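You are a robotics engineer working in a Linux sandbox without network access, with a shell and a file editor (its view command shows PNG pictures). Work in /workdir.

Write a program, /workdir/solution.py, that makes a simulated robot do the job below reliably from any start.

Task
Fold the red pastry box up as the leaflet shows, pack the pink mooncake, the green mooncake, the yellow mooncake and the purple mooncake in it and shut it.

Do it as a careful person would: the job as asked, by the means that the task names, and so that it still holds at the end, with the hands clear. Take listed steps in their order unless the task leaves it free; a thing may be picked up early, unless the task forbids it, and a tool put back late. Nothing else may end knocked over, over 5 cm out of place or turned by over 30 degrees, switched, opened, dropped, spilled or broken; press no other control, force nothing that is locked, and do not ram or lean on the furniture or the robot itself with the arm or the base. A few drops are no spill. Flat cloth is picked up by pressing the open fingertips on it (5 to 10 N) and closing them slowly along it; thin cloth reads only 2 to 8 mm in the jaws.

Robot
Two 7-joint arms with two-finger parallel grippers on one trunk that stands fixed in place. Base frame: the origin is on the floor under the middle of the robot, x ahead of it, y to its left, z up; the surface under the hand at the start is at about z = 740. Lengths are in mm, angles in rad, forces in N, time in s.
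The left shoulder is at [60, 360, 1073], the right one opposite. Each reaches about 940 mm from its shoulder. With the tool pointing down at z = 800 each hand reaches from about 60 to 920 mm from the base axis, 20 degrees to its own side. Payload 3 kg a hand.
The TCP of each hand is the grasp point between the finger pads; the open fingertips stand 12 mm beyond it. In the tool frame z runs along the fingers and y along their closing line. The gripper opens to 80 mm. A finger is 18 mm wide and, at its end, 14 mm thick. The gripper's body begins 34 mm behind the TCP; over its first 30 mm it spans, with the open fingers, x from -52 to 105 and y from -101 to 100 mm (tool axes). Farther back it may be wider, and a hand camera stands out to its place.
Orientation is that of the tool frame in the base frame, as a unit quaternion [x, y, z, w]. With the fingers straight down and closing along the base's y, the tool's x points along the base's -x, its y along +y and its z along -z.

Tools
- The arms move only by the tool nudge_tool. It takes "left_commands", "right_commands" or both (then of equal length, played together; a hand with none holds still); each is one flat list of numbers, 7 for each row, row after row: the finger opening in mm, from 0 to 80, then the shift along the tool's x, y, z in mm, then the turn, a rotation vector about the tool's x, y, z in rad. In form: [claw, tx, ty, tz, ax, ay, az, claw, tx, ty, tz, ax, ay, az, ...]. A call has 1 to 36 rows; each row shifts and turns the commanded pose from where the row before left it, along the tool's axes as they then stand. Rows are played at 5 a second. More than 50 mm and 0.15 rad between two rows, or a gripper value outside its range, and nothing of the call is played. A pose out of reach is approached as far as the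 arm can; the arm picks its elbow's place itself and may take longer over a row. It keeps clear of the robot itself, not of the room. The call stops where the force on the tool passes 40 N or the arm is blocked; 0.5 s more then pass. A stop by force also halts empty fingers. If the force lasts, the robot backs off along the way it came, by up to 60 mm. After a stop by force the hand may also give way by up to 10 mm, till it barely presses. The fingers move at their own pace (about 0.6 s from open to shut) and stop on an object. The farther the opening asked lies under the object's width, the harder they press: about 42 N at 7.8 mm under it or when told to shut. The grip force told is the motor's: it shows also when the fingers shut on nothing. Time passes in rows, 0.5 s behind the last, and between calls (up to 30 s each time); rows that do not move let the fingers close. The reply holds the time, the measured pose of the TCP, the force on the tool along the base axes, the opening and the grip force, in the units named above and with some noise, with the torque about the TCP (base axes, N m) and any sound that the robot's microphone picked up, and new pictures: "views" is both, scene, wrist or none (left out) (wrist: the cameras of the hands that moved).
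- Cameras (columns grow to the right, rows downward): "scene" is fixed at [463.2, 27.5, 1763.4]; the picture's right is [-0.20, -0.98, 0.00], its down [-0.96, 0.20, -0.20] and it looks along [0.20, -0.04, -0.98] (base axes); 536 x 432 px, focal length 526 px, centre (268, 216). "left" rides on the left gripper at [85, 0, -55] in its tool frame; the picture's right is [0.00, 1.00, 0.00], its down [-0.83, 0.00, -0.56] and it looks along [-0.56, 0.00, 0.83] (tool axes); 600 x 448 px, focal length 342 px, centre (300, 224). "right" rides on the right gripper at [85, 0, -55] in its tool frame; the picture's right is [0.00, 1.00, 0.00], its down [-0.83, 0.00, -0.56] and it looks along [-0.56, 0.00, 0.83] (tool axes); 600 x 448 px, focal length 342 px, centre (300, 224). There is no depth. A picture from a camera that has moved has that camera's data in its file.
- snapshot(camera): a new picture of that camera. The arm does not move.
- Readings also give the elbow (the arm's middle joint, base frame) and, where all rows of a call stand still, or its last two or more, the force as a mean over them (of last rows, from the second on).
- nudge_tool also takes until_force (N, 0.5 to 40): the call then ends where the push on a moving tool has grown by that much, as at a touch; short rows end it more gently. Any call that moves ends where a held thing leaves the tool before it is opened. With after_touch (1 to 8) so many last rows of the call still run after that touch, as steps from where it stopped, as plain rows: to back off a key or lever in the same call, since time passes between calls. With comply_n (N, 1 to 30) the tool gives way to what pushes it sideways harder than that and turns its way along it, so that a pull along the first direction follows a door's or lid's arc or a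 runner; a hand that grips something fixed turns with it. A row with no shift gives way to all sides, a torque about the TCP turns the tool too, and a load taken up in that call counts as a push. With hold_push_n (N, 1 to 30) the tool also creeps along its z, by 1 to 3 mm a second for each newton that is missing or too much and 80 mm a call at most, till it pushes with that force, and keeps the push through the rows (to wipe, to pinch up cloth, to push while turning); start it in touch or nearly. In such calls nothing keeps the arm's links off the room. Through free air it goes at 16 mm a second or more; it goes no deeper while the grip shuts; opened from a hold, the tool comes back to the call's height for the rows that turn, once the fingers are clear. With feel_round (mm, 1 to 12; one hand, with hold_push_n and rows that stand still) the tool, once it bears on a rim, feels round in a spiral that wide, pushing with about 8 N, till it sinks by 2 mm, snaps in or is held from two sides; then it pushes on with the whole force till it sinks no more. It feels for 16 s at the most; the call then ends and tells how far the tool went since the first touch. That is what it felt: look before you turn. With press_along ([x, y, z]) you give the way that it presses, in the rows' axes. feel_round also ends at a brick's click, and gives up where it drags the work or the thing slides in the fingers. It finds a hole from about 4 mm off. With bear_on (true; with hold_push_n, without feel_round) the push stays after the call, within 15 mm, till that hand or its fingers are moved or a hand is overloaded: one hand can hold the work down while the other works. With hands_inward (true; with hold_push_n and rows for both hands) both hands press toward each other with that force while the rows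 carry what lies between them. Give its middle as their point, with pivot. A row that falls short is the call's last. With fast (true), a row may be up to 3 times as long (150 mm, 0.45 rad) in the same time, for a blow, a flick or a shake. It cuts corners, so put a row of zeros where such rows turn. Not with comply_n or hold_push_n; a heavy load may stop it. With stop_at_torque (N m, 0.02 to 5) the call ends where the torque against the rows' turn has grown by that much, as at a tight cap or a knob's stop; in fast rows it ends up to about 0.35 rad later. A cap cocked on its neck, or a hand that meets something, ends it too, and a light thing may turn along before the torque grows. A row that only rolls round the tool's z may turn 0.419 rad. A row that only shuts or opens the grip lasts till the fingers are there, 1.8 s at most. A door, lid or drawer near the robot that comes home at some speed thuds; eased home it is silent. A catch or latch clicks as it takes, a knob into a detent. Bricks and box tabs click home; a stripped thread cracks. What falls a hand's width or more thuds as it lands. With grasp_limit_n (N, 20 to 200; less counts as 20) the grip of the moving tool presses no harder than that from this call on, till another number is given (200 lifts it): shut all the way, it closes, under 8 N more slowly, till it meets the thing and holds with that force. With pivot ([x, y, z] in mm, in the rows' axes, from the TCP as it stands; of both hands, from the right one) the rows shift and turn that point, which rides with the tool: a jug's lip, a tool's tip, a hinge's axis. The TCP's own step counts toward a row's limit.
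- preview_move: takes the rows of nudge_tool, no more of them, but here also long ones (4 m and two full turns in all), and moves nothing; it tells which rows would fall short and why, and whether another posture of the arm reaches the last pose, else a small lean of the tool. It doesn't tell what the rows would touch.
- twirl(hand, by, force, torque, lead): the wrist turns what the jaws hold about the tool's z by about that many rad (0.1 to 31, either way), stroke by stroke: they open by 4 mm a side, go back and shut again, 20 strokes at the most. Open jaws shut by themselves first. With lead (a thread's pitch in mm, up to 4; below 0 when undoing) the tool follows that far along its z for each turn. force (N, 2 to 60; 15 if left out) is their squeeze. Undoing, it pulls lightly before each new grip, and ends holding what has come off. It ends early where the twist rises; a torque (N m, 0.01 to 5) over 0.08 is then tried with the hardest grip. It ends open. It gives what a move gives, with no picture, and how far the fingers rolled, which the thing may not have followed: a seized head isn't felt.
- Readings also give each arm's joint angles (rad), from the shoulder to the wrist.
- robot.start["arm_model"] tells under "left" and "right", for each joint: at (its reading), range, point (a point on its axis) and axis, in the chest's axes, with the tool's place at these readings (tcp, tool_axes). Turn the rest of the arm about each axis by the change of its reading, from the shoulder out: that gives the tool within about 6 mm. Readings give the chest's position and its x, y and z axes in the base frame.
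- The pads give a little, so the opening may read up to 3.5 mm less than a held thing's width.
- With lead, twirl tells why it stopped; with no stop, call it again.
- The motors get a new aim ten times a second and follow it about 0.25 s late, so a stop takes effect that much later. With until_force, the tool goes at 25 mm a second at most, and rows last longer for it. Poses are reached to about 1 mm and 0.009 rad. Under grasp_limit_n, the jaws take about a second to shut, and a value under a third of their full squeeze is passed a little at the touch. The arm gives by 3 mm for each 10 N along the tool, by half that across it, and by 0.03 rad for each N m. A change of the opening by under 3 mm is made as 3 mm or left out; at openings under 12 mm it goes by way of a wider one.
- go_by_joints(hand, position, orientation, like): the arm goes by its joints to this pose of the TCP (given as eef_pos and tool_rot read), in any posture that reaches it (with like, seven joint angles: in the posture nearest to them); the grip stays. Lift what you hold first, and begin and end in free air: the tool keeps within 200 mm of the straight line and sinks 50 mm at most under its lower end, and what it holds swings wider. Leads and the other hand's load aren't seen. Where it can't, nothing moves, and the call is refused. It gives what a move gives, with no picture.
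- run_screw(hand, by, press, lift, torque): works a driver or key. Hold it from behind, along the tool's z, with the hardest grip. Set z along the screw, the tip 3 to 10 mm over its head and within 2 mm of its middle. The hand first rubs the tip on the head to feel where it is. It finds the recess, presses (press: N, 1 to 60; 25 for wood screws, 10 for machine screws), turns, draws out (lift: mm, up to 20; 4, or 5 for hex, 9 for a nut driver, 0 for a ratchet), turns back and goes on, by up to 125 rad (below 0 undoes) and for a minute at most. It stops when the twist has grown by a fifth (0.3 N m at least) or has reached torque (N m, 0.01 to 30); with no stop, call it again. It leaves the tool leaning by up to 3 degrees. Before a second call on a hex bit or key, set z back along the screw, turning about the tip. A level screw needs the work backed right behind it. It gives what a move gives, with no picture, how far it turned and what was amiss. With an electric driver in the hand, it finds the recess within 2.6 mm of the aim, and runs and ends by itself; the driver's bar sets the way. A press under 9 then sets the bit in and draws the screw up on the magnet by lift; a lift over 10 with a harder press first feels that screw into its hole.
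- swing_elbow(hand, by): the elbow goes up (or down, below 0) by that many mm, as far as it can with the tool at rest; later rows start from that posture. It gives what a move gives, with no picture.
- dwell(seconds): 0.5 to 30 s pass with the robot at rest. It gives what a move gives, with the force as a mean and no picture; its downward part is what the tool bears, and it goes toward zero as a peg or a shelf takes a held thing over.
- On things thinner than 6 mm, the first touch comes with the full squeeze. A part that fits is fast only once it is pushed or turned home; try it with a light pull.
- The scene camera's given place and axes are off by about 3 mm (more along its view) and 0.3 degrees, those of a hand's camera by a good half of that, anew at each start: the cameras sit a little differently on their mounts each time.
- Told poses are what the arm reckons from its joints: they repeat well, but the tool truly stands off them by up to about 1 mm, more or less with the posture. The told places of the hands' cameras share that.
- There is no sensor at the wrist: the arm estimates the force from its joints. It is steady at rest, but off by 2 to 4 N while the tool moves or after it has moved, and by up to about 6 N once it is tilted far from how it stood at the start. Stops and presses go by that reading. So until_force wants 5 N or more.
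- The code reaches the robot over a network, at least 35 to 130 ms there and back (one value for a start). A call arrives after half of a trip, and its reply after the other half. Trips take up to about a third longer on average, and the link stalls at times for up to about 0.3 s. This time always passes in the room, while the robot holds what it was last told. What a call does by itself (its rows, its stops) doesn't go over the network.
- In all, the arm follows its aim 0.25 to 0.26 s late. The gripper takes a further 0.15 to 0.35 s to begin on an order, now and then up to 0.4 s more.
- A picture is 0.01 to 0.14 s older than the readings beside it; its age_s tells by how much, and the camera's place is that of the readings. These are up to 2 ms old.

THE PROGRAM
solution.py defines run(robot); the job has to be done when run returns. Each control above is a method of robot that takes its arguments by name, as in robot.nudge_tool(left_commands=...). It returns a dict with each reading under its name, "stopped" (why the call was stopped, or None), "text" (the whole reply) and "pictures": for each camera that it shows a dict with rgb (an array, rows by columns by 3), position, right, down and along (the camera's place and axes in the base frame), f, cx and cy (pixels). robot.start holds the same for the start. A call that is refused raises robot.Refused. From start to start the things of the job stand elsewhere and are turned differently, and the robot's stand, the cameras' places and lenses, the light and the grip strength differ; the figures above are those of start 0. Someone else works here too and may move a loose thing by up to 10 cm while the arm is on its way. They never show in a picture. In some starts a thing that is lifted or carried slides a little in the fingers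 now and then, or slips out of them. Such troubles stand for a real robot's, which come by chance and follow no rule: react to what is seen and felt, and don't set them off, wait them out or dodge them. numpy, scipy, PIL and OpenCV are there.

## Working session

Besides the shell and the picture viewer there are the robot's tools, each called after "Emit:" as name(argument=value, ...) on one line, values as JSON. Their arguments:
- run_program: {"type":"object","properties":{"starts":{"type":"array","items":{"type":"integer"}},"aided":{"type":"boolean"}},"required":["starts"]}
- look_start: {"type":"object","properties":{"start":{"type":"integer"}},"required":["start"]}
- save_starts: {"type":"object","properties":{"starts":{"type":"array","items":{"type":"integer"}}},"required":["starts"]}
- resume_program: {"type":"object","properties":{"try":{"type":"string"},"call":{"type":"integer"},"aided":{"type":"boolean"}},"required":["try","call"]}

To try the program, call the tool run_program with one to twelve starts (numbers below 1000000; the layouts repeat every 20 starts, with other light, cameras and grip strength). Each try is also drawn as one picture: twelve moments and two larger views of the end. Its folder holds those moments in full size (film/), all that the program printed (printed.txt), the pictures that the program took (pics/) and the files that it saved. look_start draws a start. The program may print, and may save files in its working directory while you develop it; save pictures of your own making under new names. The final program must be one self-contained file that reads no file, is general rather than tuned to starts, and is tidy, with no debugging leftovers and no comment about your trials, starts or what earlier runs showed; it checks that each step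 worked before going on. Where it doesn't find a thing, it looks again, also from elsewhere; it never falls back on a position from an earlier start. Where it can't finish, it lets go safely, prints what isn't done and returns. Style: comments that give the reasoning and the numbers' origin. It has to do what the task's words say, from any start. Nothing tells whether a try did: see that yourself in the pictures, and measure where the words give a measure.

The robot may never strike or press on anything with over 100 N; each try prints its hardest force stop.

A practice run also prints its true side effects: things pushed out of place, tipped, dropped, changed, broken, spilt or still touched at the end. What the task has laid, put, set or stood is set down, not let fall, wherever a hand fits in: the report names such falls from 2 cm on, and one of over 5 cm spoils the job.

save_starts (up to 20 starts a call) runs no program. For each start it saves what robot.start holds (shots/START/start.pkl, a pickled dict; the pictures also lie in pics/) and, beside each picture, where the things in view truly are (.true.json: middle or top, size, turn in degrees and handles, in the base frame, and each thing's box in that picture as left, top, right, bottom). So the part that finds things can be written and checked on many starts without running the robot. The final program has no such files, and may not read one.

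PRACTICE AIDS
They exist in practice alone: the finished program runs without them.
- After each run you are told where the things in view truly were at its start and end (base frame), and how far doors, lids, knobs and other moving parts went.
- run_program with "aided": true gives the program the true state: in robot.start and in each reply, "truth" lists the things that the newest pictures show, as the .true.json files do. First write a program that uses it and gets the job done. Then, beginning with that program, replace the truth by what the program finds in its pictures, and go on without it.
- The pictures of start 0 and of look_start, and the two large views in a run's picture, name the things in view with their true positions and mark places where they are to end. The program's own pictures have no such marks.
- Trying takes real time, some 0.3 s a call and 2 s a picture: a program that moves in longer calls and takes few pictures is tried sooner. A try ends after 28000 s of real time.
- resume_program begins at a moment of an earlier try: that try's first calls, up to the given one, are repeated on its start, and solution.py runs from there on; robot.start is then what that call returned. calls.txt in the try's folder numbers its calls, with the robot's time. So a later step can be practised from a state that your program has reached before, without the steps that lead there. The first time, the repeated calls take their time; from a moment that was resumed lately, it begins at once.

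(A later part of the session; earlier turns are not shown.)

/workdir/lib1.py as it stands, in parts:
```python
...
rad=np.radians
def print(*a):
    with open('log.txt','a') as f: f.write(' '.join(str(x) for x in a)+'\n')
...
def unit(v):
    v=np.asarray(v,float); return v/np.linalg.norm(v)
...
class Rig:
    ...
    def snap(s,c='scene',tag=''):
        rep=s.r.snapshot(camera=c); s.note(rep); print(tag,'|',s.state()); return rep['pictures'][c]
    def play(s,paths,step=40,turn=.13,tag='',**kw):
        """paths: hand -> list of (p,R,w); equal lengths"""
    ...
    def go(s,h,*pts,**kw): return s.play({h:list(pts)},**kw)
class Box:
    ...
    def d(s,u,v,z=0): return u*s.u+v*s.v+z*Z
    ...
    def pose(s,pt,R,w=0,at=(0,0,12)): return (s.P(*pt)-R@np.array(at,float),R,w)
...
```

View /workdir/v/a.png

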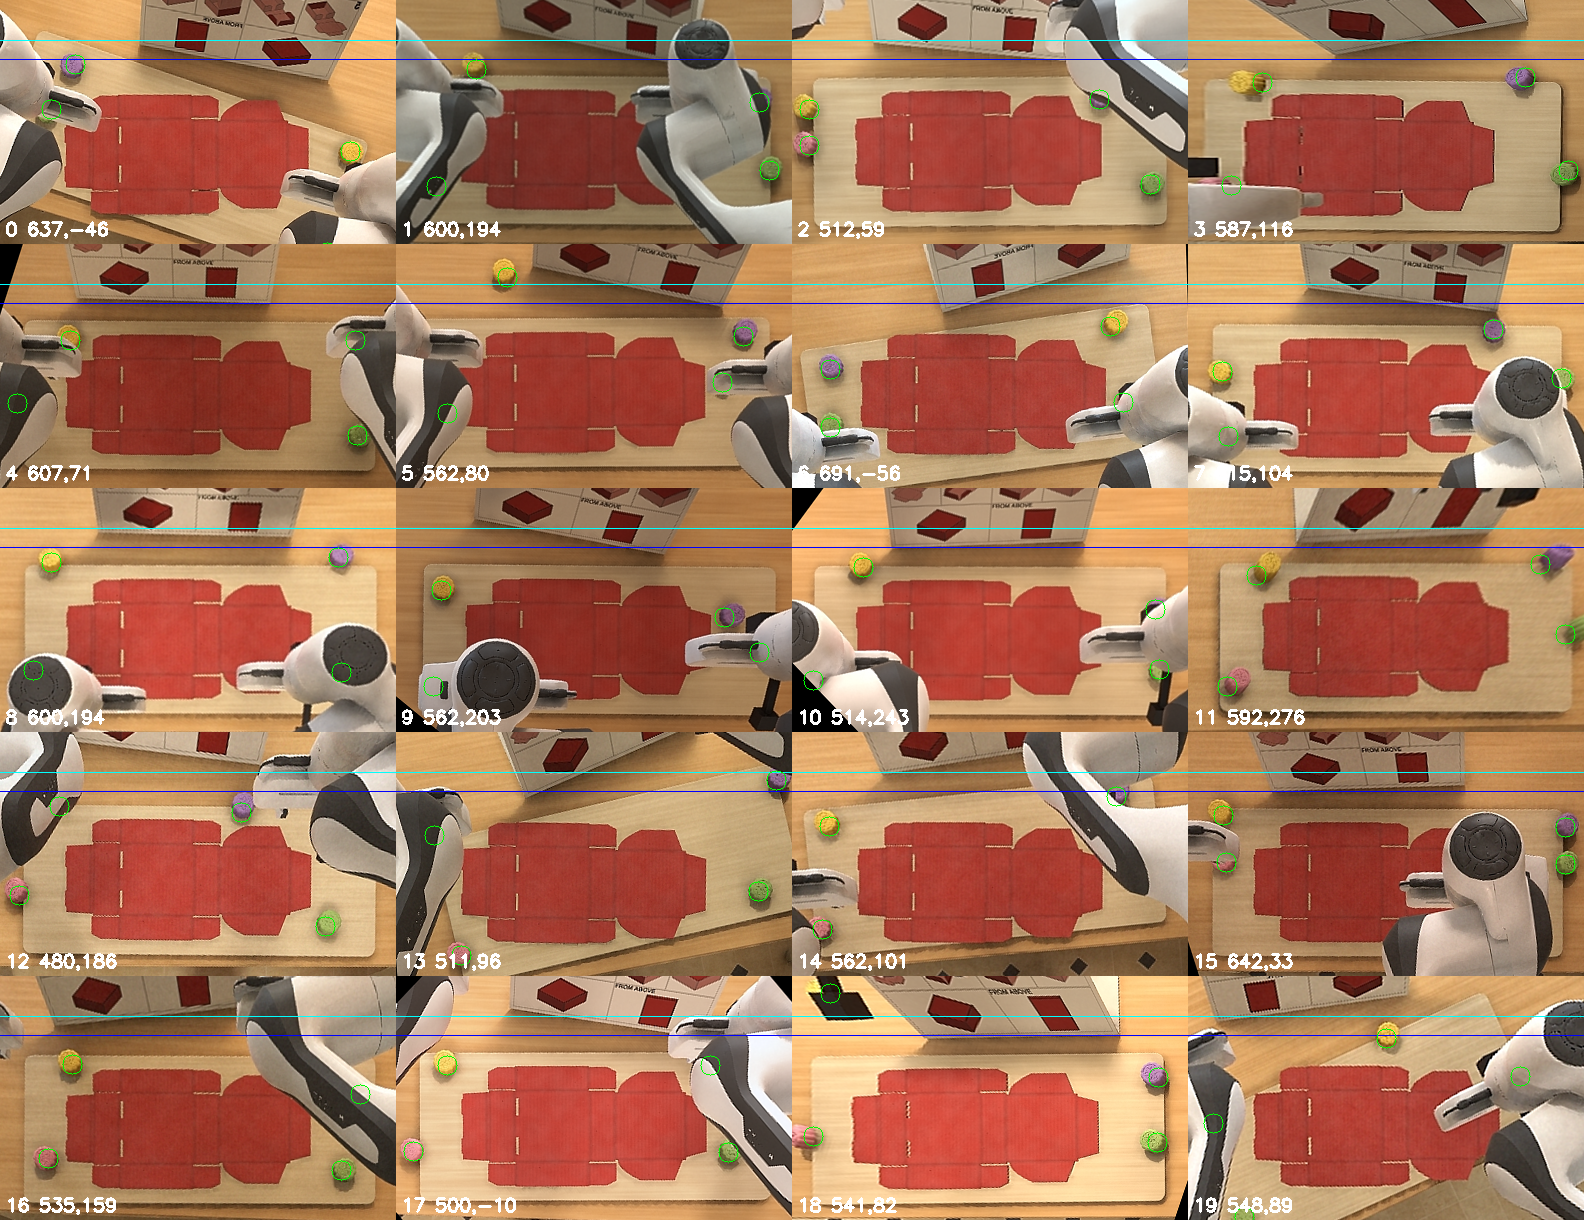

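```bash
cd /workdir; cat > lib2.py <<'E'
from lib1 import *
from lib1 import print
SHO={'left':np.array([60,360,0.]),'right':np.array([60,-360,0.])}
def tbox(g):
    t=g.T['box']; a=rad(t['yaw']); c=np.array(t['centre'][:2],float)
    A=[(0,0)];B=[c]
    for k,q in (('FW',(0,-81.5)),('BW',(0,81.5)),('rS',(76.5,0)),('lS',(-76.5,0))):
        if k in g.now: A.append(q); B.append(g.now[k]['pivot'][:2])
    A=np.array(A)@[1,1j];B=np.array(B)@[1,1j]
    r=((B-B.mean())*np.conj(A-A.mean())).sum()+8000*np.exp(1j*a); r/=abs(r)
    o=B.mean()-r*A.mean()
    return Box([o.real,o.imag],np.degrees(np.angle(r)))
def wall(g,b,side):
    # truth's name of the side wall at u*side>0
    a=rad(g.T['box']['yaw']); return 'r' if side*np.cos(a)>0 else 'l'
def hold(g,h,pose,n=28,against=np.zeros(3),tag='hold'):
    p,R,w=pose
    g.go(h,(p+Z*5,R,w),step=15,tag='over')
    F0=np.array(g.last[h+'_wrist_force'])
    back=unit((SHO[h]-p)*[1,1,0])
    g.go(h,(p+(back*.3-Z)*n/2.6,R,w),step=4,tag=tag)
    F=np.array(g.last[h+'_wrist_force'])
    g.go(h,(g.p[h]+(F-(Z*n-against))/2.6,R,w),tag=tag)
def release(g,h,up=60):
    g.go(h,(g.mp[h]+Z*2,g.R[h],g.w[h]),(g.mp[h]+Z*up,g.R[h],g.w[h]),step=15,tag='release')
def pusher(b,h0,inw,cam,w=0):
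    """poses by the lower edge of the finger's outer face, s inside the hinge and z over the board"""
    inw=np.array(inw,float)
    def P(s,z,lean=0,w=w):
        R=b.R(cam,-inw*lean); q=np.array(h0)+inw*s
        return b.pose((q[0],q[1],z),R,w,at=(0,(w/2+13.5)*np.sign(R[:,1]@b.d(*inw)),12))
    return P
def prise(g,h,P,L,top=60,pre=7):
    g.go(h,P(-L-6,8),step=20,tag='over')
    g.go(h,P(-L-6,-.3),P(-L+pre,-.3),step=2.5,tag='edge')
    for a0 in range(0,top,30):
        g.go(h,*[P(-L*np.cos(rad(x))+pre*(1-x/140),L*np.sin(rad(x))) for x in np.arange(a0+3,min(a0+30,top)+1,3)],tag=f'a{a0+30}')
def arc(L,a,dz=12):
    # fingertip for flap angle a
    a=rad(a)
    if a<=np.pi/2: return -L*np.cos(a)-1.5*np.sin(a)-dz*.32+2*np.cos(a), 1.5+L*np.sin(a)-dz
    r=L-dz
    return -r*np.cos(a)-1.5*np.sin(a)-dz*.32*max(0,1-(a-np.pi/2)/.32), 1.5+r*np.sin(a)-1.5*np.cos(a)
E
cat > solution.py <<'E'
import sys
sys.path.insert(0,'/workdir')
from lib2 import *
from lib1 import print
def run(robot):
    g=Rig(robot); b=tbox(g); g.other=0
    F,L=b.F,b.L
    Rh=b.R((0,1),(0,25))
    P=pusher(b,(-76.5,45),(1,0),(0,-1))
    g.play({L:[b.pose((0,165,80),Rh,80)],F:[P(-60,80)]},tag='above')
    g.snap()
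    hold(g,L,b.pose((0,165,3),Rh,80),28,-4*b.u)
    prise(g,F,P,53)
    g.go(F,P(-40,44),P(-56,30),P(-56,14),step=8,tag='back')
    a0=30
    for a1 in (75,90,105,120,135,150,165):
        g.go(F,*[P(*arc(53,a)) for a in np.arange(a0,a1+1,7.5)],step=8,tag=f'to{a1}')
        a0=max(30,.7*(a1-17)-15)
        g.go(F,*[P(*arc(53,a)) for a in np.arange(a1,a0-1,-7.5)],step=8,tag=f'back')
    g.snap()
    robot.dwell(seconds=20)
    g.snap()
E
```

```text
(no output)
```

Emit:
run_program(starts=[3], aided=true)

```text
start 3: the program ran to its end; ended at 74 s after 27 calls; force stops 0; side effects: pastry box lid is still touched; pastry box right side is still touched; picture: runs/012_start3/film.png
truly, at the start (base frame, mm): red pastry box middle [587.0, 116.0, 750.0], turned 180.0 degrees; pink mooncake middle [513.0, 362.0, 760.0], turned 149.0 degrees; red pastry box inside top [587.0, 114.0, 752.0], turned 180.0 degrees; green mooncake middle [546.0, -371.0, 757.0], turned -61.0 degrees; yellow mooncake middle [737.0, 293.0, 760.0], turned -5.0 degrees; purple mooncake middle [748.0, -278.0, 759.0], turned -95.0 degrees; red pastry box lid flap middle [585.0, -194.0, 750.0], turned to 0.0 degrees (shut 90.0, open 0.0); red pastry box right lid wing middle [493.0, -98.0, 750.0], turned to 0.0 degrees (shut 90.0, open 0.0); red pastry box lid middle [585.0, -95.0, 750.0], turned to 0.0 degrees (shut 90.0, open 0.0); red pastry box left lid wing middle [678.0, -99.0, 750.0], turned to 0.0 degrees (shut 90.0, open 0.0); red pastry box right back ear middle [483.0, 9.0, 750.0], turned to 0.0 degrees (shut 90.0, open 0.0); red pastry box back wall middle [586.0, 8.0, 750.0], turned to -0.0 degrees (shut 90.0, open 0.0); red pastry box right front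 ear middle [484.0, 224.0, 750.0], turned to -0.0 degrees (shut 90.0, open 0.0); maple pastry board middle [586.0, 22.0, 744.0], turned -90.0 degrees; red pastry box inner wall middle [588.0, 283.0, 750.0], turned to 0.0 degrees (shut 90.0, open 0.0); red pastry box wall top middle [588.0, 254.0, 750.0], turned to 0.0 degrees (shut 90.0, open 0.0)
truly, at the end (base frame, mm): red pastry box middle [589.0, 114.0, 750.0], turned 179.0 degrees; pink mooncake middle [513.0, 361.0, 760.0], turned 149.0 degrees; red pastry box inside top [589.0, 112.0, 752.0], turned 179.0 degrees; green mooncake middle [546.0, -372.0, 757.0], turned -61.0 degrees; yellow mooncake middle [737.0, 293.0, 760.0], turned -5.0 degrees; purple mooncake middle [749.0, -278.0, 759.0], turned -95.0 degrees; red pastry box lid middle [584.0, -97.0, 750.0], turned to 0.0 degrees (shut 90.0, open 0.0); red pastry box right side middle [509.0, 115.0, 777.0], turned to 83.9 degrees (shut 90.0, open 0.0); red pastry box back wall middle [587.0, 6.0, 750.0], turned to -0.0 degrees (shut 90.0, open 0.0); red pastry box right back ear middle [506.0, 8.0, 777.0], turned to -2.3 degrees (shut 90.0, open 0.0); maple pastry board middle [586.0, 22.0, 744.0], turned -90.0 degrees; red pastry box left lid wing middle [677.0, -103.0, 751.0], turned to 0.1 degrees (shut 90.0, open 0.0); red pastry box right lid wing middle [492.0, -99.0, 751.0], turned to 0.1 degrees (shut 90.0, open 0.0); red pastry box left back ear middle [690.0, 4.0, 751.0], turned to 0.5 degrees (shut 90.0, open 0.0); red pastry box lid flap middle [583.0, -196.0, 750.0], turned to 0.0 degrees (shut 90.0, open 0.0); red pastry box right front ear middle [510.0, 223.0, 777.0], turned to -2.2 degrees (shut 90.0, open 0.0)
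truly, parts that move: red pastry box lid flap turns from 90 (shut) to 0 (open) degrees: 0 at the start, 0 to 0 on the way, 0 at the end; red pastry box right lid wing turns from 90 (shut) to 0 (open) degrees: 0 at the start, 0 to 0.1 on the way, 0.1 at the end; red pastry box lid turns from 90 (shut) to 0 (open) degrees: 0 at the start, 0 to 4.1 on the way, 0 at the end; red pastry box left lid wing turns from 90 (shut) to 0 (open) degrees: 0 at the start, 0 to 0.1 on the way, 0.1 at the end; red pastry box right back ear turns from 90 (shut) to 0 (open) degrees: 0 at the start, -8 to 0 on the way, -2.3 at the end; red pastry box back wall turns from 90 (shut) to 0 (open) degrees: -0 at the start, -2.9 to -0 on the way, -0 at the end; red pastry box right front ear turns from 90 (shut) to 0 (open) degrees: -0 at the start, -8 to -0 on the way, -2.2 at the end; red pastry box inner wall turns from 90 (shut) to 0 (open) degrees: 0 at the start, 0 to 0 on the way, 0 at the end
```

```bash
W=200 /workdir/lg
```

```text
/workdir/runs/012_start3/
above t=3 r e[ 0.4 -1.   0.3] F[ 2.3 -1.1  2.1] w79.9,0.1 l e[ 0.2 -0.2  0.2] F[ 0.2  1.  -0.5] |  box=587,116,750,180
 |  box=587,116,750,180
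over t=5 r e[ 0.2 -0.5 -0.1] F[ 2.2 -1.6  1.1] w79.9,0.1 |  box=587,116,750,180
hold t=6 r e[ 3.1  1.3 14.5] F[-0.1 -1.1 30.7] w79.9,0.1 |  box=587,116,750,180
hold t=7 r e[ 4.6  1.8 13.5] F[ 6.5  2.7 26.7] w79.9,0.1 |  box=587,116,750,180
over t=9 l e[-0.6  0.1 -0.2] F[ 0.8  1.  -0.4] |  box=587,116,750,180
edge t=11 l e[-6.   0.5  0.7] F[-14.9   1.7   6.8] |  box=587,115,750,179
a30 t=14 l e[-5.   0.3 -2.3] F[-9.4 -0.4 -3.4] | LID=4 BW=-3 rS=21 box=591,114,756,179,t1
a60 t=16 l e[-2.6  0.4 -0.4] F[-6.9  3.6  1.5] | lBE=0 rS=58 box=591,114,750,179
back t=18 l e[-0.6  0.3  0.2] F[1.3 0.9 0.3] | lBE=0 rS=25 box=591,114,750,179
to75 t=20 l e[-1.6 -0.1  1.4] F[-3.8 -0.7  2.6] | lBE=0 rS=65 box=591,114,750,179
back t=22 l e[-0.2 -0.3 -0.3] F[ 1.7  1.6 -0.5] | lBE=0 rS=31 box=591,114,751,179
to90 t=25 l e[-0.6 -0.7  1.4] F[-4.5 -0.9  1.5] | lBE=0 rS=81 box=590,114,750,179
back t=27 l e[-0.3 -0.2 -0.1] F[ 0.7  0.6 -0.7] | lBE=0 LID=0 BW=-1 rS=39 box=590,114,751,179
to105 t=29 l e[-1.4 -0.9  0.8] F[-4.1 -0.8  0.5] | lBE=0 rS=96 box=590,114,750,179
back t=32 l e[0.2 0.3 0.4] F[ 1.2 -0.5 -1.1] | lBE=0 LID=0 BW=-1 rS=47 box=590,114,751,179
to120 t=34 l e[-1.1 -0.7  1.8] F[-2.1 -0.7  2.8] | lBE=0 rS=108 box=590,114,750,179
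back t=36 l e[ 0.1  0.3 -0.4] F[ 2.1  0.6 -1.2] | lBE=0 rS=54 box=590,114,751,179
to135 t=39 l e[-0.2 -0.5  1.9] F[-1.  -0.5  4.3] | lBE=0 rS=128 box=590,114,750,179
back t=42 l e[-0.8  0.1  0.1] F[ 1.8 -0.8  0. ] | lBE=0 rS=65 box=590,114,751,179
to150 t=45 l e[-1.9 -0.2  4.6] F[-6.9  2.4 11.8] | rFE=-4 rBE=-4 lBE=0 rS=140 box=590,114,750,179
back t=47 l e[-0.1  0.2 -0.1] F[ 0.6  0.2 -1.4] | rFE=-1 rBE=-1 lBE=0 rS=76 box=589,114,750,179
to165 t=50 l e[-2.9 -0.6  8.8] F[-17.    6.4  23. ] | rFE=-8 rBE=-8 lBE=0 rS=142 box=589,114,750,179
back t=53 l e[-0.5 -0.3  0.2] F[ 0.1  0.3 -1.1] | rFE=-2 rBE=-2 lBE=0 rS=83 box=589,114,750,179
 | rFE=-2 rBE=-2 lBE=0 rS=83 box=589,114,750,179
 | rFE=-2 rBE=-2 lBE=0 rS=84 box=589,114,750,179
```

```bash
cd /workdir && ls && cat lib1.py && cat lib2.py && cat solution.py && cat lg && cat mp.py && cat tr.py && cat vis0.py
```

```text
__pycache__
lg
lib0.py
lib1.py
lib2.py
mont.py
mp.py
pics
runs
shots
solution.py
start0
tr.py
v
vis0.py
import numpy as np, cv2, time, pickle, os
from scipy.spatial.transform import Rotation as Rot
np.set_printoptions(precision=1,suppress=True,linewidth=200)
rad=np.radians
def print(*a):
    with open('log.txt','a') as f: f.write(' '.join(str(x) for x in a)+'\n')
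H=('left','right'); Z=np.array([0,0,1.])
def unit(v):
    v=np.asarray(v,float); return v/np.linalg.norm(v)
def frame(z,x):
    z=unit(z); x=np.asarray(x,float); x=unit(x-z*(x@z)); return np.column_stack([x,np.cross(z,x),z])
def rv(v): return Rot.from_rotvec(np.asarray(v,float)).as_matrix()
def rlog(R): return Rot.from_matrix(R).as_rotvec()
SH={'inner wall':'IW','wall top':'WT','front wall':'FW','left lid wing':'lW','right lid wing':'rW','right front ear':'rFE','left front ear':'lFE','right back ear':'rBE','left back ear':'lBE','lid flap':'FL','lid':'LID','back wall':'BW','right side':'rS','left side':'lS'}
class Rig:
    def __init__(s,robot):
        s.r=robot; s.p={};s.R={};s.mp={};s.mR={}; s.read(robot.start); s.sync(robot.start); s.T={}; s.note(robot.start)
        s.w={h:round(robot.start[h+'_width']) for h in H}
    def sync(s,rep,hands=H):
        if not hasattr(s,'p'): s.p={};s.R={}
        s.last=rep
        for h in hands:
            s.p[h]=np.array(rep[h+'_eef_pos'],float); s.R[h]=Rot.from_quat(rep[h+'_tool_rot']).as_matrix()
    def read(s,rep):
        s.last=rep
        for h in H:
            s.mp[h]=np.array(rep[h+'_eef_pos'],float); s.mR[h]=Rot.from_quat(rep[h+'_tool_rot']).as_matrix()
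    def press(s,h,n,rows=4,**kw):
        rep=s.r.nudge_tool(**{h+'_commands':[s.w[h],0,0,0,0,0,0]*rows},hold_push_n=n,bear_on=True,press_along=list(s.R[h].T@-Z),**kw)
        s.read(rep); s.note(rep); print('press',s.mp[h]-s.p[h],rep[h+'_wrist_force'],rep['stopped'],'|',s.state()); s.sync(rep,[h])
    def note(s,rep):
        s.now={}
        for t in rep.get('truth') or []:
            n=t['name'].replace('red pastry box','').strip(); n=SH.get(n,n or 'box'); s.T[n]=t; s.now[n]=t
    def state(s):
        b=s.now.get('box')
        return ' '.join(f"{k}={s.now[k]['now']:.0f}" for k in SH.values() if k in s.now and abs(s.now[k]['now'])>.4)+(f" box={b['centre'][0]:.0f},{b['centre'][1]:.0f},{b['centre'][2]:.0f},{b['yaw']:.0f}"+(f",t{b['tilt']}" if b['tilt'] else '') if b else '')
    def snap(s,c='scene',tag=''):
        rep=s.r.snapshot(camera=c); s.note(rep); print(tag,'|',s.state()); return rep['pictures'][c]
    def play(s,paths,step=40,turn=.13,tag='',**kw):
        """paths: hand -> list of (p,R,w); equal lengths"""
        rows={h:[] for h in paths}; p=dict(s.p); R=dict(s.R)
        for k in range(len(next(iter(paths.values())))):
            n=1
            for h in paths:
                q,Q,w=paths[h][k]
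                n=max(n,int(np.ceil(np.linalg.norm(q-p[h])/step-1e-6)),int(np.ceil(np.linalg.norm(rlog(R[h].T@Q))/turn)))
            for h in paths:
                q,Q,w=paths[h][k]; d=rlog(R[h].T@Q)/n; dp=(q-p[h])/n
                for i in range(n):
                    rows[h].append([w,*(R[h].T@dp),*d]); R[h]=R[h]@rv(d)
                p[h]=np.array(q,float); s.w[h]=w
        N=len(rows[h])
        for i in range(0,N,36):
            rep=s.r.nudge_tool(**{h+'_commands':[float(x) for r in rows[h][i:i+36] for x in r] for h in rows},**kw)
            s.read(rep); s.note(rep)
            if rep['stopped']: break
        short=[k for k in rep if 'short' in k or 'note' in k]
        if short: print('SHORT',{k:rep[k] for k in short})
        if rep['stopped'] or short or 'hold_push_n' in kw: s.sync(rep,list(paths))
        else: s.p.update({h:p[h] for h in paths}); s.R.update({h:R[h] for h in paths})
        o=f"{tag} t={rep['t']:.0f}"
        for h in paths:
            e=np.linalg.norm(rlog(s.mR[h].T@R[h]))
            o+=f" {h[0]} e{s.mp[h]-p[h]}"+(f" r{e:.2f}" if e>.02 else '')+f" F{np.array(rep[h+'_wrist_force'])}"+(f" M{np.round(rep[h+'_moment'],2).tolist()}" if getattr(s,'M',0) else '')
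            if paths[h][-1][2]>0: o+=f" w{rep[h+'_width']},{rep[h+'_grasp_force']}"
        for h in H:
            if h not in paths and getattr(s,'other',1) and np.linalg.norm(rep[h+'_wrist_force'])>5: o+=f" ({h[0]} d{s.mp[h]-s.p[h]} F{np.array(rep[h+'_wrist_force'])})"
        if rep['stopped']: o+=' STOP '+str(rep['stopped'])[:110]
        for k in rep:
            if 'sound' in k or 'heard' in k: o+=f' {k}={rep[k]}'
        print(o,'|',s.state())
        return rep
    def go(s,h,*pts,**kw): return s.play({h:list(pts)},**kw)
class Box:
    def __init__(s,c,yaw):
        s.o=np.array([c[0],c[1],749.]); a=rad(yaw)
        s.v=np.array([-np.sin(a),np.cos(a),0]); s.u=np.array([np.cos(a),np.sin(a),0])
        if s.u[0]<0: s.u=-s.u
        s.L='left' if s.v[1]>0 else 'right'; s.F='right' if s.L=='left' else 'left'
    def d(s,u,v,z=0): return u*s.u+v*s.v+z*Z
    def P(s,u,v,z=0): return s.o+s.d(u,v,z)
    def R(s,cam,lean=(0,0)):
        """cam: direction (u,v) of tool x; lean: degrees the hand leans toward (u,v)"""
        l=s.d(*lean); return rv(np.cross(Z,l)*np.pi/180)@frame(-Z,s.d(*cam))
    def pose(s,pt,R,w=0,at=(0,0,12)): return (s.P(*pt)-R@np.array(at,float),R,w)
def s1pose(b,h0,inw,cam,sp,beta,w,sink,zc=3,sq=0):
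    """inner finger's outer corner at sp inside the hinge point h0"""
    inw=np.array(inw,float)
    R=b.R(cam,inw*beta); sg=np.sign(R[:,1]@b.d(*inw))
    q=np.array(h0)+inw*sp
    return b.pose((q[0],q[1],zc-sink),R,w-sq,at=(0,sg*(w/2+13.5),12))
from lib1 import *
from lib1 import print
SHO={'left':np.array([60,360,0.]),'right':np.array([60,-360,0.])}
def tbox(g):
    t=g.T['box']; a=rad(t['yaw']); c=np.array(t['centre'][:2],float)
    A=[(0,0)];B=[c]
    for k,q in (('FW',(0,-81.5)),('BW',(0,81.5)),('rS',(76.5,0)),('lS',(-76.5,0))):
        if k in g.now: A.append(q); B.append(g.now[k]['pivot'][:2])
    A=np.array(A)@[1,1j];B=np.array(B)@[1,1j]
    r=((B-B.mean())*np.conj(A-A.mean())).sum()+8000*np.exp(1j*a); r/=abs(r)
    o=B.mean()-r*A.mean()
    return Box([o.real,o.imag],np.degrees(np.angle(r)))
def wall(g,b,side):
    # truth's name of the side wall at u*side>0
    a=rad(g.T['box']['yaw']); return 'r' if side*np.cos(a)>0 else 'l'
def hold(g,h,pose,n=28,against=np.zeros(3),tag='hold'):
    p,R,w=pose
    g.go(h,(p+Z*5,R,w),step=15,tag='over')
    F0=np.array(g.last[h+'_wrist_force'])
    back=unit((SHO[h]-p)*[1,1,0])
    g.go(h,(p+(back*.3-Z)*n/2.6,R,w),step=4,tag=tag)
    F=np.array(g.last[h+'_wrist_force'])
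    g.go(h,(g.p[h]+(F-(Z*n-against))/2.6,R,w),tag=tag)
def release(g,h,up=60):
    g.go(h,(g.mp[h]+Z*2,g.R[h],g.w[h]),(g.mp[h]+Z*up,g.R[h],g.w[h]),step=15,tag='release')
def pusher(b,h0,inw,cam,w=0):
    """poses by the lower edge of the finger's outer face, s inside the hinge and z over the board"""
    inw=np.array(inw,float)
    def P(s,z,lean=0,w=w):
        R=b.R(cam,-inw*lean); q=np.array(h0)+inw*s
        return b.pose((q[0],q[1],z),R,w,at=(0,(w/2+13.5)*np.sign(R[:,1]@b.d(*inw)),12))
    return P
def prise(g,h,P,L,top=60,pre=7):
    g.go(h,P(-L-6,8),step=20,tag='over')
    g.go(h,P(-L-6,-.3),P(-L+pre,-.3),step=2.5,tag='edge')
    for a0 in range(0,top,30):
        g.go(h,*[P(-L*np.cos(rad(x))+pre*(1-x/140),L*np.sin(rad(x))) for x in np.arange(a0+3,min(a0+30,top)+1,3)],tag=f'a{a0+30}')
def arc(L,a,dz=12):
    # fingertip for flap angle a
    a=rad(a)
    if a<=np.pi/2: return -L*np.cos(a)-1.5*np.sin(a)-dz*.32+2*np.cos(a), 1.5+L*np.sin(a)-dz
    r=L-dz
    return -r*np.cos(a)-1.5*np.sin(a)-dz*.32*max(0,1-(a-np.pi/2)/.32), 1.5+r*np.sin(a)-1.5*np.cos(a)
import sys
sys.path.insert(0,'/workdir')
from lib2 import *
from lib1 import print
def run(robot):
    g=Rig(robot); b=tbox(g); g.other=0
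    F,L=b.F,b.L
    Rh=b.R((0,1),(0,25))
    P=pusher(b,(-76.5,45),(1,0),(0,-1))
    g.play({L:[b.pose((0,165,80),Rh,80)],F:[P(-60,80)]},tag='above')
    g.snap()
    hold(g,L,b.pose((0,165,3),Rh,80),28,-4*b.u)
    prise(g,F,P,53)
    g.go(F,P(-40,44),P(-56,30),P(-56,14),step=8,tag='back')
    a0=30
    for a1 in (75,90,105,120,135,150,165):
        g.go(F,*[P(*arc(53,a)) for a in np.arange(a0,a1+1,7.5)],step=8,tag=f'to{a1}')
        a0=max(30,.7*(a1-17)-15)
        g.go(F,*[P(*arc(53,a)) for a in np.arange(a1,a0-1,-7.5)],step=8,tag=f'back')
    g.snap()
    robot.dwell(seconds=20)
    g.snap()
#!/bin/bash
d=$(ls -d /workdir/runs/*/ | sort | tail -1); echo $d; cut -c1-${W:-260} $d/log.txt; tail -5 $d/printed.txt
import sys,glob,cv2,numpy as np,os
# montage of the newest run's pictures: mp.py [cols] [scale] [names...]
d=os.environ.get('D') or sorted(glob.glob('/workdir/runs/*/'))[-1]
cols=int(sys.argv[1]); k=float(sys.argv[2])
fs=[f for f in sorted(glob.glob(d+'/pics/*.png')) if not os.path.basename(f).startswith('000')]
if len(sys.argv)>3: fs=[f for f in fs if any(n in os.path.basename(f) for n in sys.argv[3:])]
ims=[]
for f in fs:
    im=cv2.imread(f)
    if 'scene' not in f: im=im[::-1,::-1].copy()
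    im=cv2.resize(im,(int(600*k),int(448*k)),interpolation=cv2.INTER_AREA if k<1 else cv2.INTER_CUBIC); cv2.putText(im,os.path.basename(f)[:-4],(5,18),0,.6,(255,255,0),2); ims.append(im)
while len(ims)%cols: ims.append(np.zeros_like(ims[0]))
cv2.imwrite('/workdir/v/a.png',np.vstack([np.hstack(ims[i:i+cols]) for i in range(0,len(ims),cols)]))
print([os.path.basename(f) for f in fs])
import json,pickle,numpy as np
def truth(s):
    T={}
    for c in('scene','left','right'):
        for t in json.load(open(f'shots/{s}/pics/000_{c}.true.json'))['things']:
            T.setdefault(t['name'].replace('red pastry box','B'),t)
    return T
def L(s): return pickle.load(open(f'shots/{s}/start.pkl','rb'))
if __name__=='__main__':
  for s in range(20):
    T=truth(s); d=L(s)
    b=T['B']
    print(s,b['centre'],b['size'],b['yaw'],b['foot_top_z'],T['B inside']['size'],'| cam',d['pictures']['scene']['position'],d['pictures']['scene']['f'],d['pictures']['scene']['rgb'].shape, d['pictures']['left']['f'])
    print('    ',[(k[:3],T[k]['centre'],T[k]['size'][0],T[k]['size'][2]) for k in T if 'moon' in k])
    print('    ',d['left_eef_pos'],d['right_eef_pos'],d['left_tool_rot'],d['chest position'])
import numpy as np, cv2, pickle
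def proj(pic,P):
    d=np.asarray(P,float)-pic['position']; z=d@pic['along']
    return np.stack([pic['cx']+pic['f']*(d@pic['right'])/z,pic['cy']+pic['f']*(d@pic['down'])/z],-1)
def ortho(pic,o,eu,ev,ur,vr,k=3):
    u=np.arange(ur[0],ur[1],1/k); v=np.arange(vr[0],vr[1],1/k)
    P=np.asarray(o,float)+u[:,None,None]*np.asarray(eu,float)+v[None,:,None]*np.asarray(ev,float)
    q=proj(pic,P).astype(np.float32)-0.5
    return cv2.remap(pic['rgb'][:,:,::-1].copy(),q[...,0],q[...,1],cv2.INTER_CUBIC)
def grid(im,ur,vr,k,st=20):
    for u in range(int(np.ceil(ur[0]/st))*st,ur[1],st):
        y=int((u-ur[0])*k); cv2.line(im,(0,y),(12,y),(255,255,0),1); cv2.putText(im,str(u),(14,y+4),0,.4,(255,255,0),1)
        for v in range(int(np.ceil(vr[0]/st))*st,vr[1],st): cv2.circle(im,(int((v-vr[0])*k),y),1,(255,255,0),-1)
    for v in range(int(np.ceil(vr[0]/st))*st,vr[1],st):
        x=int((v-vr[0])*k); cv2.putText(im,str(v),(x-12,12),0,.4,(255,255,0),1)
    return im
```

View /workdir/start0/pics/000_scene.png

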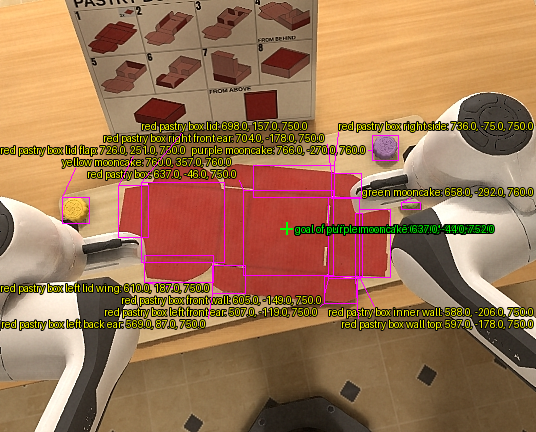

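```bash
cd /workdir && python3 -c "
import json
for t in json.load(open('shots/3/pics/000_scene.true.json'))['things']: print(t)
"; ls v runs; ./lg | tail -30
```

```text
{'name': 'red pastry box', 'centre': [587.0, 116.0, 750.0], 'size': [153.0, 163.0, 3.0], 'yaw': 180.0, 'tilt': 0, 'foot_top_z': [749.0, 752.0], 'box': [253, 170, 323, 214]}
{'name': 'pink mooncake', 'centre': [513.0, 362.0, 760.0], 'size': [47.0, 47.0, 22.0], 'yaw': 149.0, 'tilt': 0, 'foot_top_z': [749.0, 771.0], 'box': [263, 126, 269, 140]}
{'name': 'red pastry box inside', 'top': [587.0, 114.0, 752.0], 'size': [126.0, 126.0], 'yaw': 180.0}
{'name': 'green mooncake', 'centre': [546.0, -371.0, 757.0], 'size': [47.0, 47.0, 22.0], 'yaw': -61.0, 'tilt': 15, 'foot_top_z': [738.0, 776.0], 'box': [249, 359, 280, 393]}
{'name': 'yellow mooncake', 'centre': [737.0, 293.0, 760.0], 'size': [47.0, 47.0, 22.0], 'yaw': -5.0, 'tilt': 0, 'foot_top_z': [749.0, 771.0], 'box': [336, 140, 356, 156]}
{'name': 'purple mooncake', 'centre': [748.0, -278.0, 759.0], 'size': [47.0, 47.0, 22.0], 'yaw': -95.0, 'tilt': 22, 'foot_top_z': [739.0, 779.0], 'box': [370, 314, 400, 344]}
{'name': 'red pastry box lid flap', 'centre': [585.0, -194.0, 750.0], 'handles': [[584.0, -209.0, 750.0]], 'moves': 'turns', 'axis': [-1.0, 0.01, 0.0], 'pivot': [585.0, -172.0, 750.0], 'now': 0.0, 'shut_open': [90.0, 0.0], 'box': [252, 282, 324, 303]}
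{'name': 'red pastry box right lid wing', 'centre': [493.0, -98.0, 750.0], 'handles': [[476.0, -110.0, 750.0]], 'moves': 'turns', 'axis': [0.01, 1.0, 0.0], 'pivot': [513.0, -95.0, 750.0], 'now': 0.0, 'shut_open': [90.0, 0.0], 'box': [227, 230, 254, 280]}
{'name': 'red pastry box lid', 'centre': [585.0, -95.0, 750.0], 'moves': 'turns', 'axis': [-1.0, 0.01, 0.0], 'pivot': [586.0, -19.0, 750.0], 'now': 0.0, 'shut_open': [90.0, 0.0], 'box': [249, 228, 327, 285]}
{'name': 'red pastry box left lid wing', 'centre': [678.0, -99.0, 750.0], 'handles': [[694.0, -112.0, 750.0]], 'moves': 'turns', 'axis': [-0.01, -1.0, 0.0], 'pivot': [657.0, -96.0, 750.0], 'now': 0.0, 'shut_open': [90.0, 0.0], 'box': [322, 232, 349, 282]}
{'name': 'red pastry box right back ear', 'centre': [483.0, 9.0, 750.0], 'handles': [[487.0, -14.0, 750.0]], 'moves': 'turns', 'axis': [-1.0, 0.01, 0.0], 'pivot': [482.0, 38.0, 750.0], 'now': 0.0, 'shut_open': [90.0, 0.0], 'box': [228, 211, 252, 230]}
{'name': 'red pastry box back wall', 'centre': [586.0, 8.0, 750.0], 'moves': 'turns', 'axis': [-1.0, 0.01, 0.0], 'pivot': [586.0, 34.0, 750.0], 'now': -0.0, 'shut_open': [90.0, 0.0], 'box': [252, 212, 324, 231]}
{'name': 'red pastry box right front ear', 'centre': [484.0, 224.0, 750.0], 'handles': [[489.0, 247.0, 750.0]], 'moves': 'turns', 'axis': [1.0, -0.01, 0.0], 'pivot': [484.0, 195.0, 750.0], 'now': -0.0, 'shut_open': [90.0, 0.0]}
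{'name': 'maple pastry board', 'centre': [586.0, 22.0, 744.0], 'size': [760.0, 320.0, 9.0], 'yaw': -90.0, 'tilt': 0, 'foot_top_z': [740.0, 749.0], 'box': [189, 129, 387, 377]}
{'name': 'red pastry box inner wall', 'centre': [588.0, 283.0, 750.0], 'handles': [[588.0, 302.0, 750.0]], 'moves': 'turns', 'axis': [1.0, -0.01, 0.0], 'pivot': [588.0, 257.0, 750.0], 'now': 0.0, 'shut_open': [90.0, 0.0], 'box': [261, 145, 317, 158]}
{'name': 'red pastry box wall top', 'centre': [588.0, 254.0, 750.0], 'moves': 'turns', 'axis': [1.0, -0.01, 0.0], 'pivot': [588.0, 250.0, 750.0], 'now': 0.0, 'shut_open': [90.0, 0.0], 'box': [261, 157, 317, 159]}
runs:
002_start0
003_start3
004_start3
005_start3
006_start3
007_start3
008_start3
009_start3
010_start3
011_start3
012_start3

v:
a.png
b.png
m0.png
m10.png
s0.png
/workdir/runs/012_start3/
above t=3 r e[ 0.4 -1.   0.3] F[ 2.3 -1.1  2.1] w79.9,0.1 l e[ 0.2 -0.2  0.2] F[ 0.2  1.  -0.5] |  box=587,116,750,180
 |  box=587,116,750,180
over t=5 r e[ 0.2 -0.5 -0.1] F[ 2.2 -1.6  1.1] w79.9,0.1 |  box=587,116,750,180
hold t=6 r e[ 3.1  1.3 14.5] F[-0.1 -1.1 30.7] w79.9,0.1 |  box=587,116,750,180
hold t=7 r e[ 4.6  1.8 13.5] F[ 6.5  2.7 26.7] w79.9,0.1 |  box=587,116,750,180
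over t=9 l e[-0.6  0.1 -0.2] F[ 0.8  1.  -0.4] |  box=587,116,750,180
edge t=11 l e[-6.   0.5  0.7] F[-14.9   1.7   6.8] |  box=587,115,750,179
a30 t=14 l e[-5.   0.3 -2.3] F[-9.4 -0.4 -3.4] | LID=4 BW=-3 rS=21 box=591,114,756,179,t1
a60 t=16 l e[-2.6  0.4 -0.4] F[-6.9  3.6  1.5] | lBE=0 rS=58 box=591,114,750,179
back t=18 l e[-0.6  0.3  0.2] F[1.3 0.9 0.3] | lBE=0 rS=25 box=591,114,750,179
to75 t=20 l e[-1.6 -0.1  1.4] F[-3.8 -0.7  2.6] | lBE=0 rS=65 box=591,114,750,179
back t=22 l e[-0.2 -0.3 -0.3] F[ 1.7  1.6 -0.5] | lBE=0 rS=31 box=591,114,751,179
to90 t=25 l e[-0.6 -0.7  1.4] F[-4.5 -0.9  1.5] | lBE=0 rS=81 box=590,114,750,179
back t=27 l e[-0.3 -0.2 -0.1] F[ 0.7  0.6 -0.7] | lBE=0 LID=0 BW=-1 rS=39 box=590,114,751,179
to105 t=29 l e[-1.4 -0.9  0.8] F[-4.1 -0.8  0.5] | lBE=0 rS=96 box=590,114,750,179
back t=32 l e[0.2 0.3 0.4] F[ 1.2 -0.5 -1.1] | lBE=0 LID=0 BW=-1 rS=47 box=590,114,751,179
to120 t=34 l e[-1.1 -0.7  1.8] F[-2.1 -0.7  2.8] | lBE=0 rS=108 box=590,114,750,179
back t=36 l e[ 0.1  0.3 -0.4] F[ 2.1  0.6 -1.2] | lBE=0 rS=54 box=590,114,751,179
to135 t=39 l e[-0.2 -0.5  1.9] F[-1.  -0.5  4.3] | lBE=0 rS=128 box=590,114,750,179
back t=42 l e[-0.8  0.1  0.1] F[ 1.8 -0.8  0. ] | lBE=0 rS=65 box=590,114,751,179
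to150 t=45 l e[-1.9 -0.2  4.6] F[-6.9  2.4 11.8] | rFE=-4 rBE=-4 lBE=0 rS=140 box=590,114,750,179
back t=47 l e[-0.1  0.2 -0.1] F[ 0.6  0.2 -1.4] | rFE=-1 rBE=-1 lBE=0 rS=76 box=589,114,750,179
to165 t=50 l e[-2.9 -0.6  8.8] F[-17.    6.4  23. ] | rFE=-8 rBE=-8 lBE=0 rS=142 box=589,114,750,179
back t=53 l e[-0.5 -0.3  0.2] F[ 0.1  0.3 -1.1] | rFE=-2 rBE=-2 lBE=0 rS=83 box=589,114,750,179
 | rFE=-2 rBE=-2 lBE=0 rS=83 box=589,114,750,179
 | rFE=-2 rBE=-2 lBE=0 rS=84 box=589,114,750,179
```

```bash
cd /workdir && ls runs/012_start3 runs/012_start3/pics runs/012_start3/film; python3 - <<'E'
import cv2,glob
for s in (0,):
    im=cv2.imread('start0/pics/000_right.png'); print(im.shape)
E
ls runs/002_start0/pics runs/003_start3/pics
```

```text
runs/012_start3:
calls.txt
film
film.png
log.txt
pics
printed.txt
solution.py

runs/012_start3/film:
00_0s.png
01_3s.png
02_9s.png
03_20s.png
04_27s.png
05_34s.png
06_39s.png
07_45s.png
08_50s.png
09_74s.png
10_74s.png
11_74s.png

runs/012_start3/pics:
000_left.json
000_left.png
000_right.json
000_right.png
000_scene.json
000_scene.png
002_scene.json
002_scene.png
033_scene.json
033_scene.png
036_scene.json
036_scene.png
(448, 600, 3)
runs/002_start0/pics:
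000_left.json
000_left.png
000_right.json
000_right.png
000_scene.json
000_scene.png
003_left.json
003_left.png
006_left.json
006_left.png
008_left.json
008_left.png
010_left.json
010_left.png
013_left.json
013_left.png

runs/003_start3/pics:
000_left.json
000_left.png
000_right.json
000_right.png
000_scene.json
000_scene.png
002_scene.json
002_scene.png
004_left.json
004_left.png
006_left.json
006_left.png
009_left.json
009_left.png
011_left.json
011_left.png
018_left.json
018_left.png
022_left.json
022_left.png
025_left.json
025_left.png
```

```bash
cd /workdir && python3 - <<'E'
import cv2,glob,numpy as np
fs=['runs/012_start3/film/07_45s.png','runs/012_start3/film/08_50s.png','runs/012_start3/film/06_39s.png','runs/012_start3/film/09_74s.png']
ims=[cv2.imread(f) for f in fs]; print([i.shape for i in ims])
cv2.imwrite('v/a.png',np.vstack([np.hstack(ims[:2]),np.hstack(ims[2:])]))
E
D=runs/002_start0 python3 - <<'E'
import cv2,glob,numpy as np
ims=[cv2.imread(f)[::-1,::-1] for f in sorted(glob.glob('/workdir/runs/002_start0/pics/0[01][1-9]*.png')+glob.glob('/workdir/runs/002_start0/pics/010*.png'))]
print(len(ims))
cv2.imwrite('/workdir/v/b.png',np.vstack([np.hstack(ims[:2]),np.hstack(ims[2:4])]))
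E
```

```text
[(400, 640, 3), (400, 640, 3), (400, 640, 3), (400, 640, 3)]
5
```

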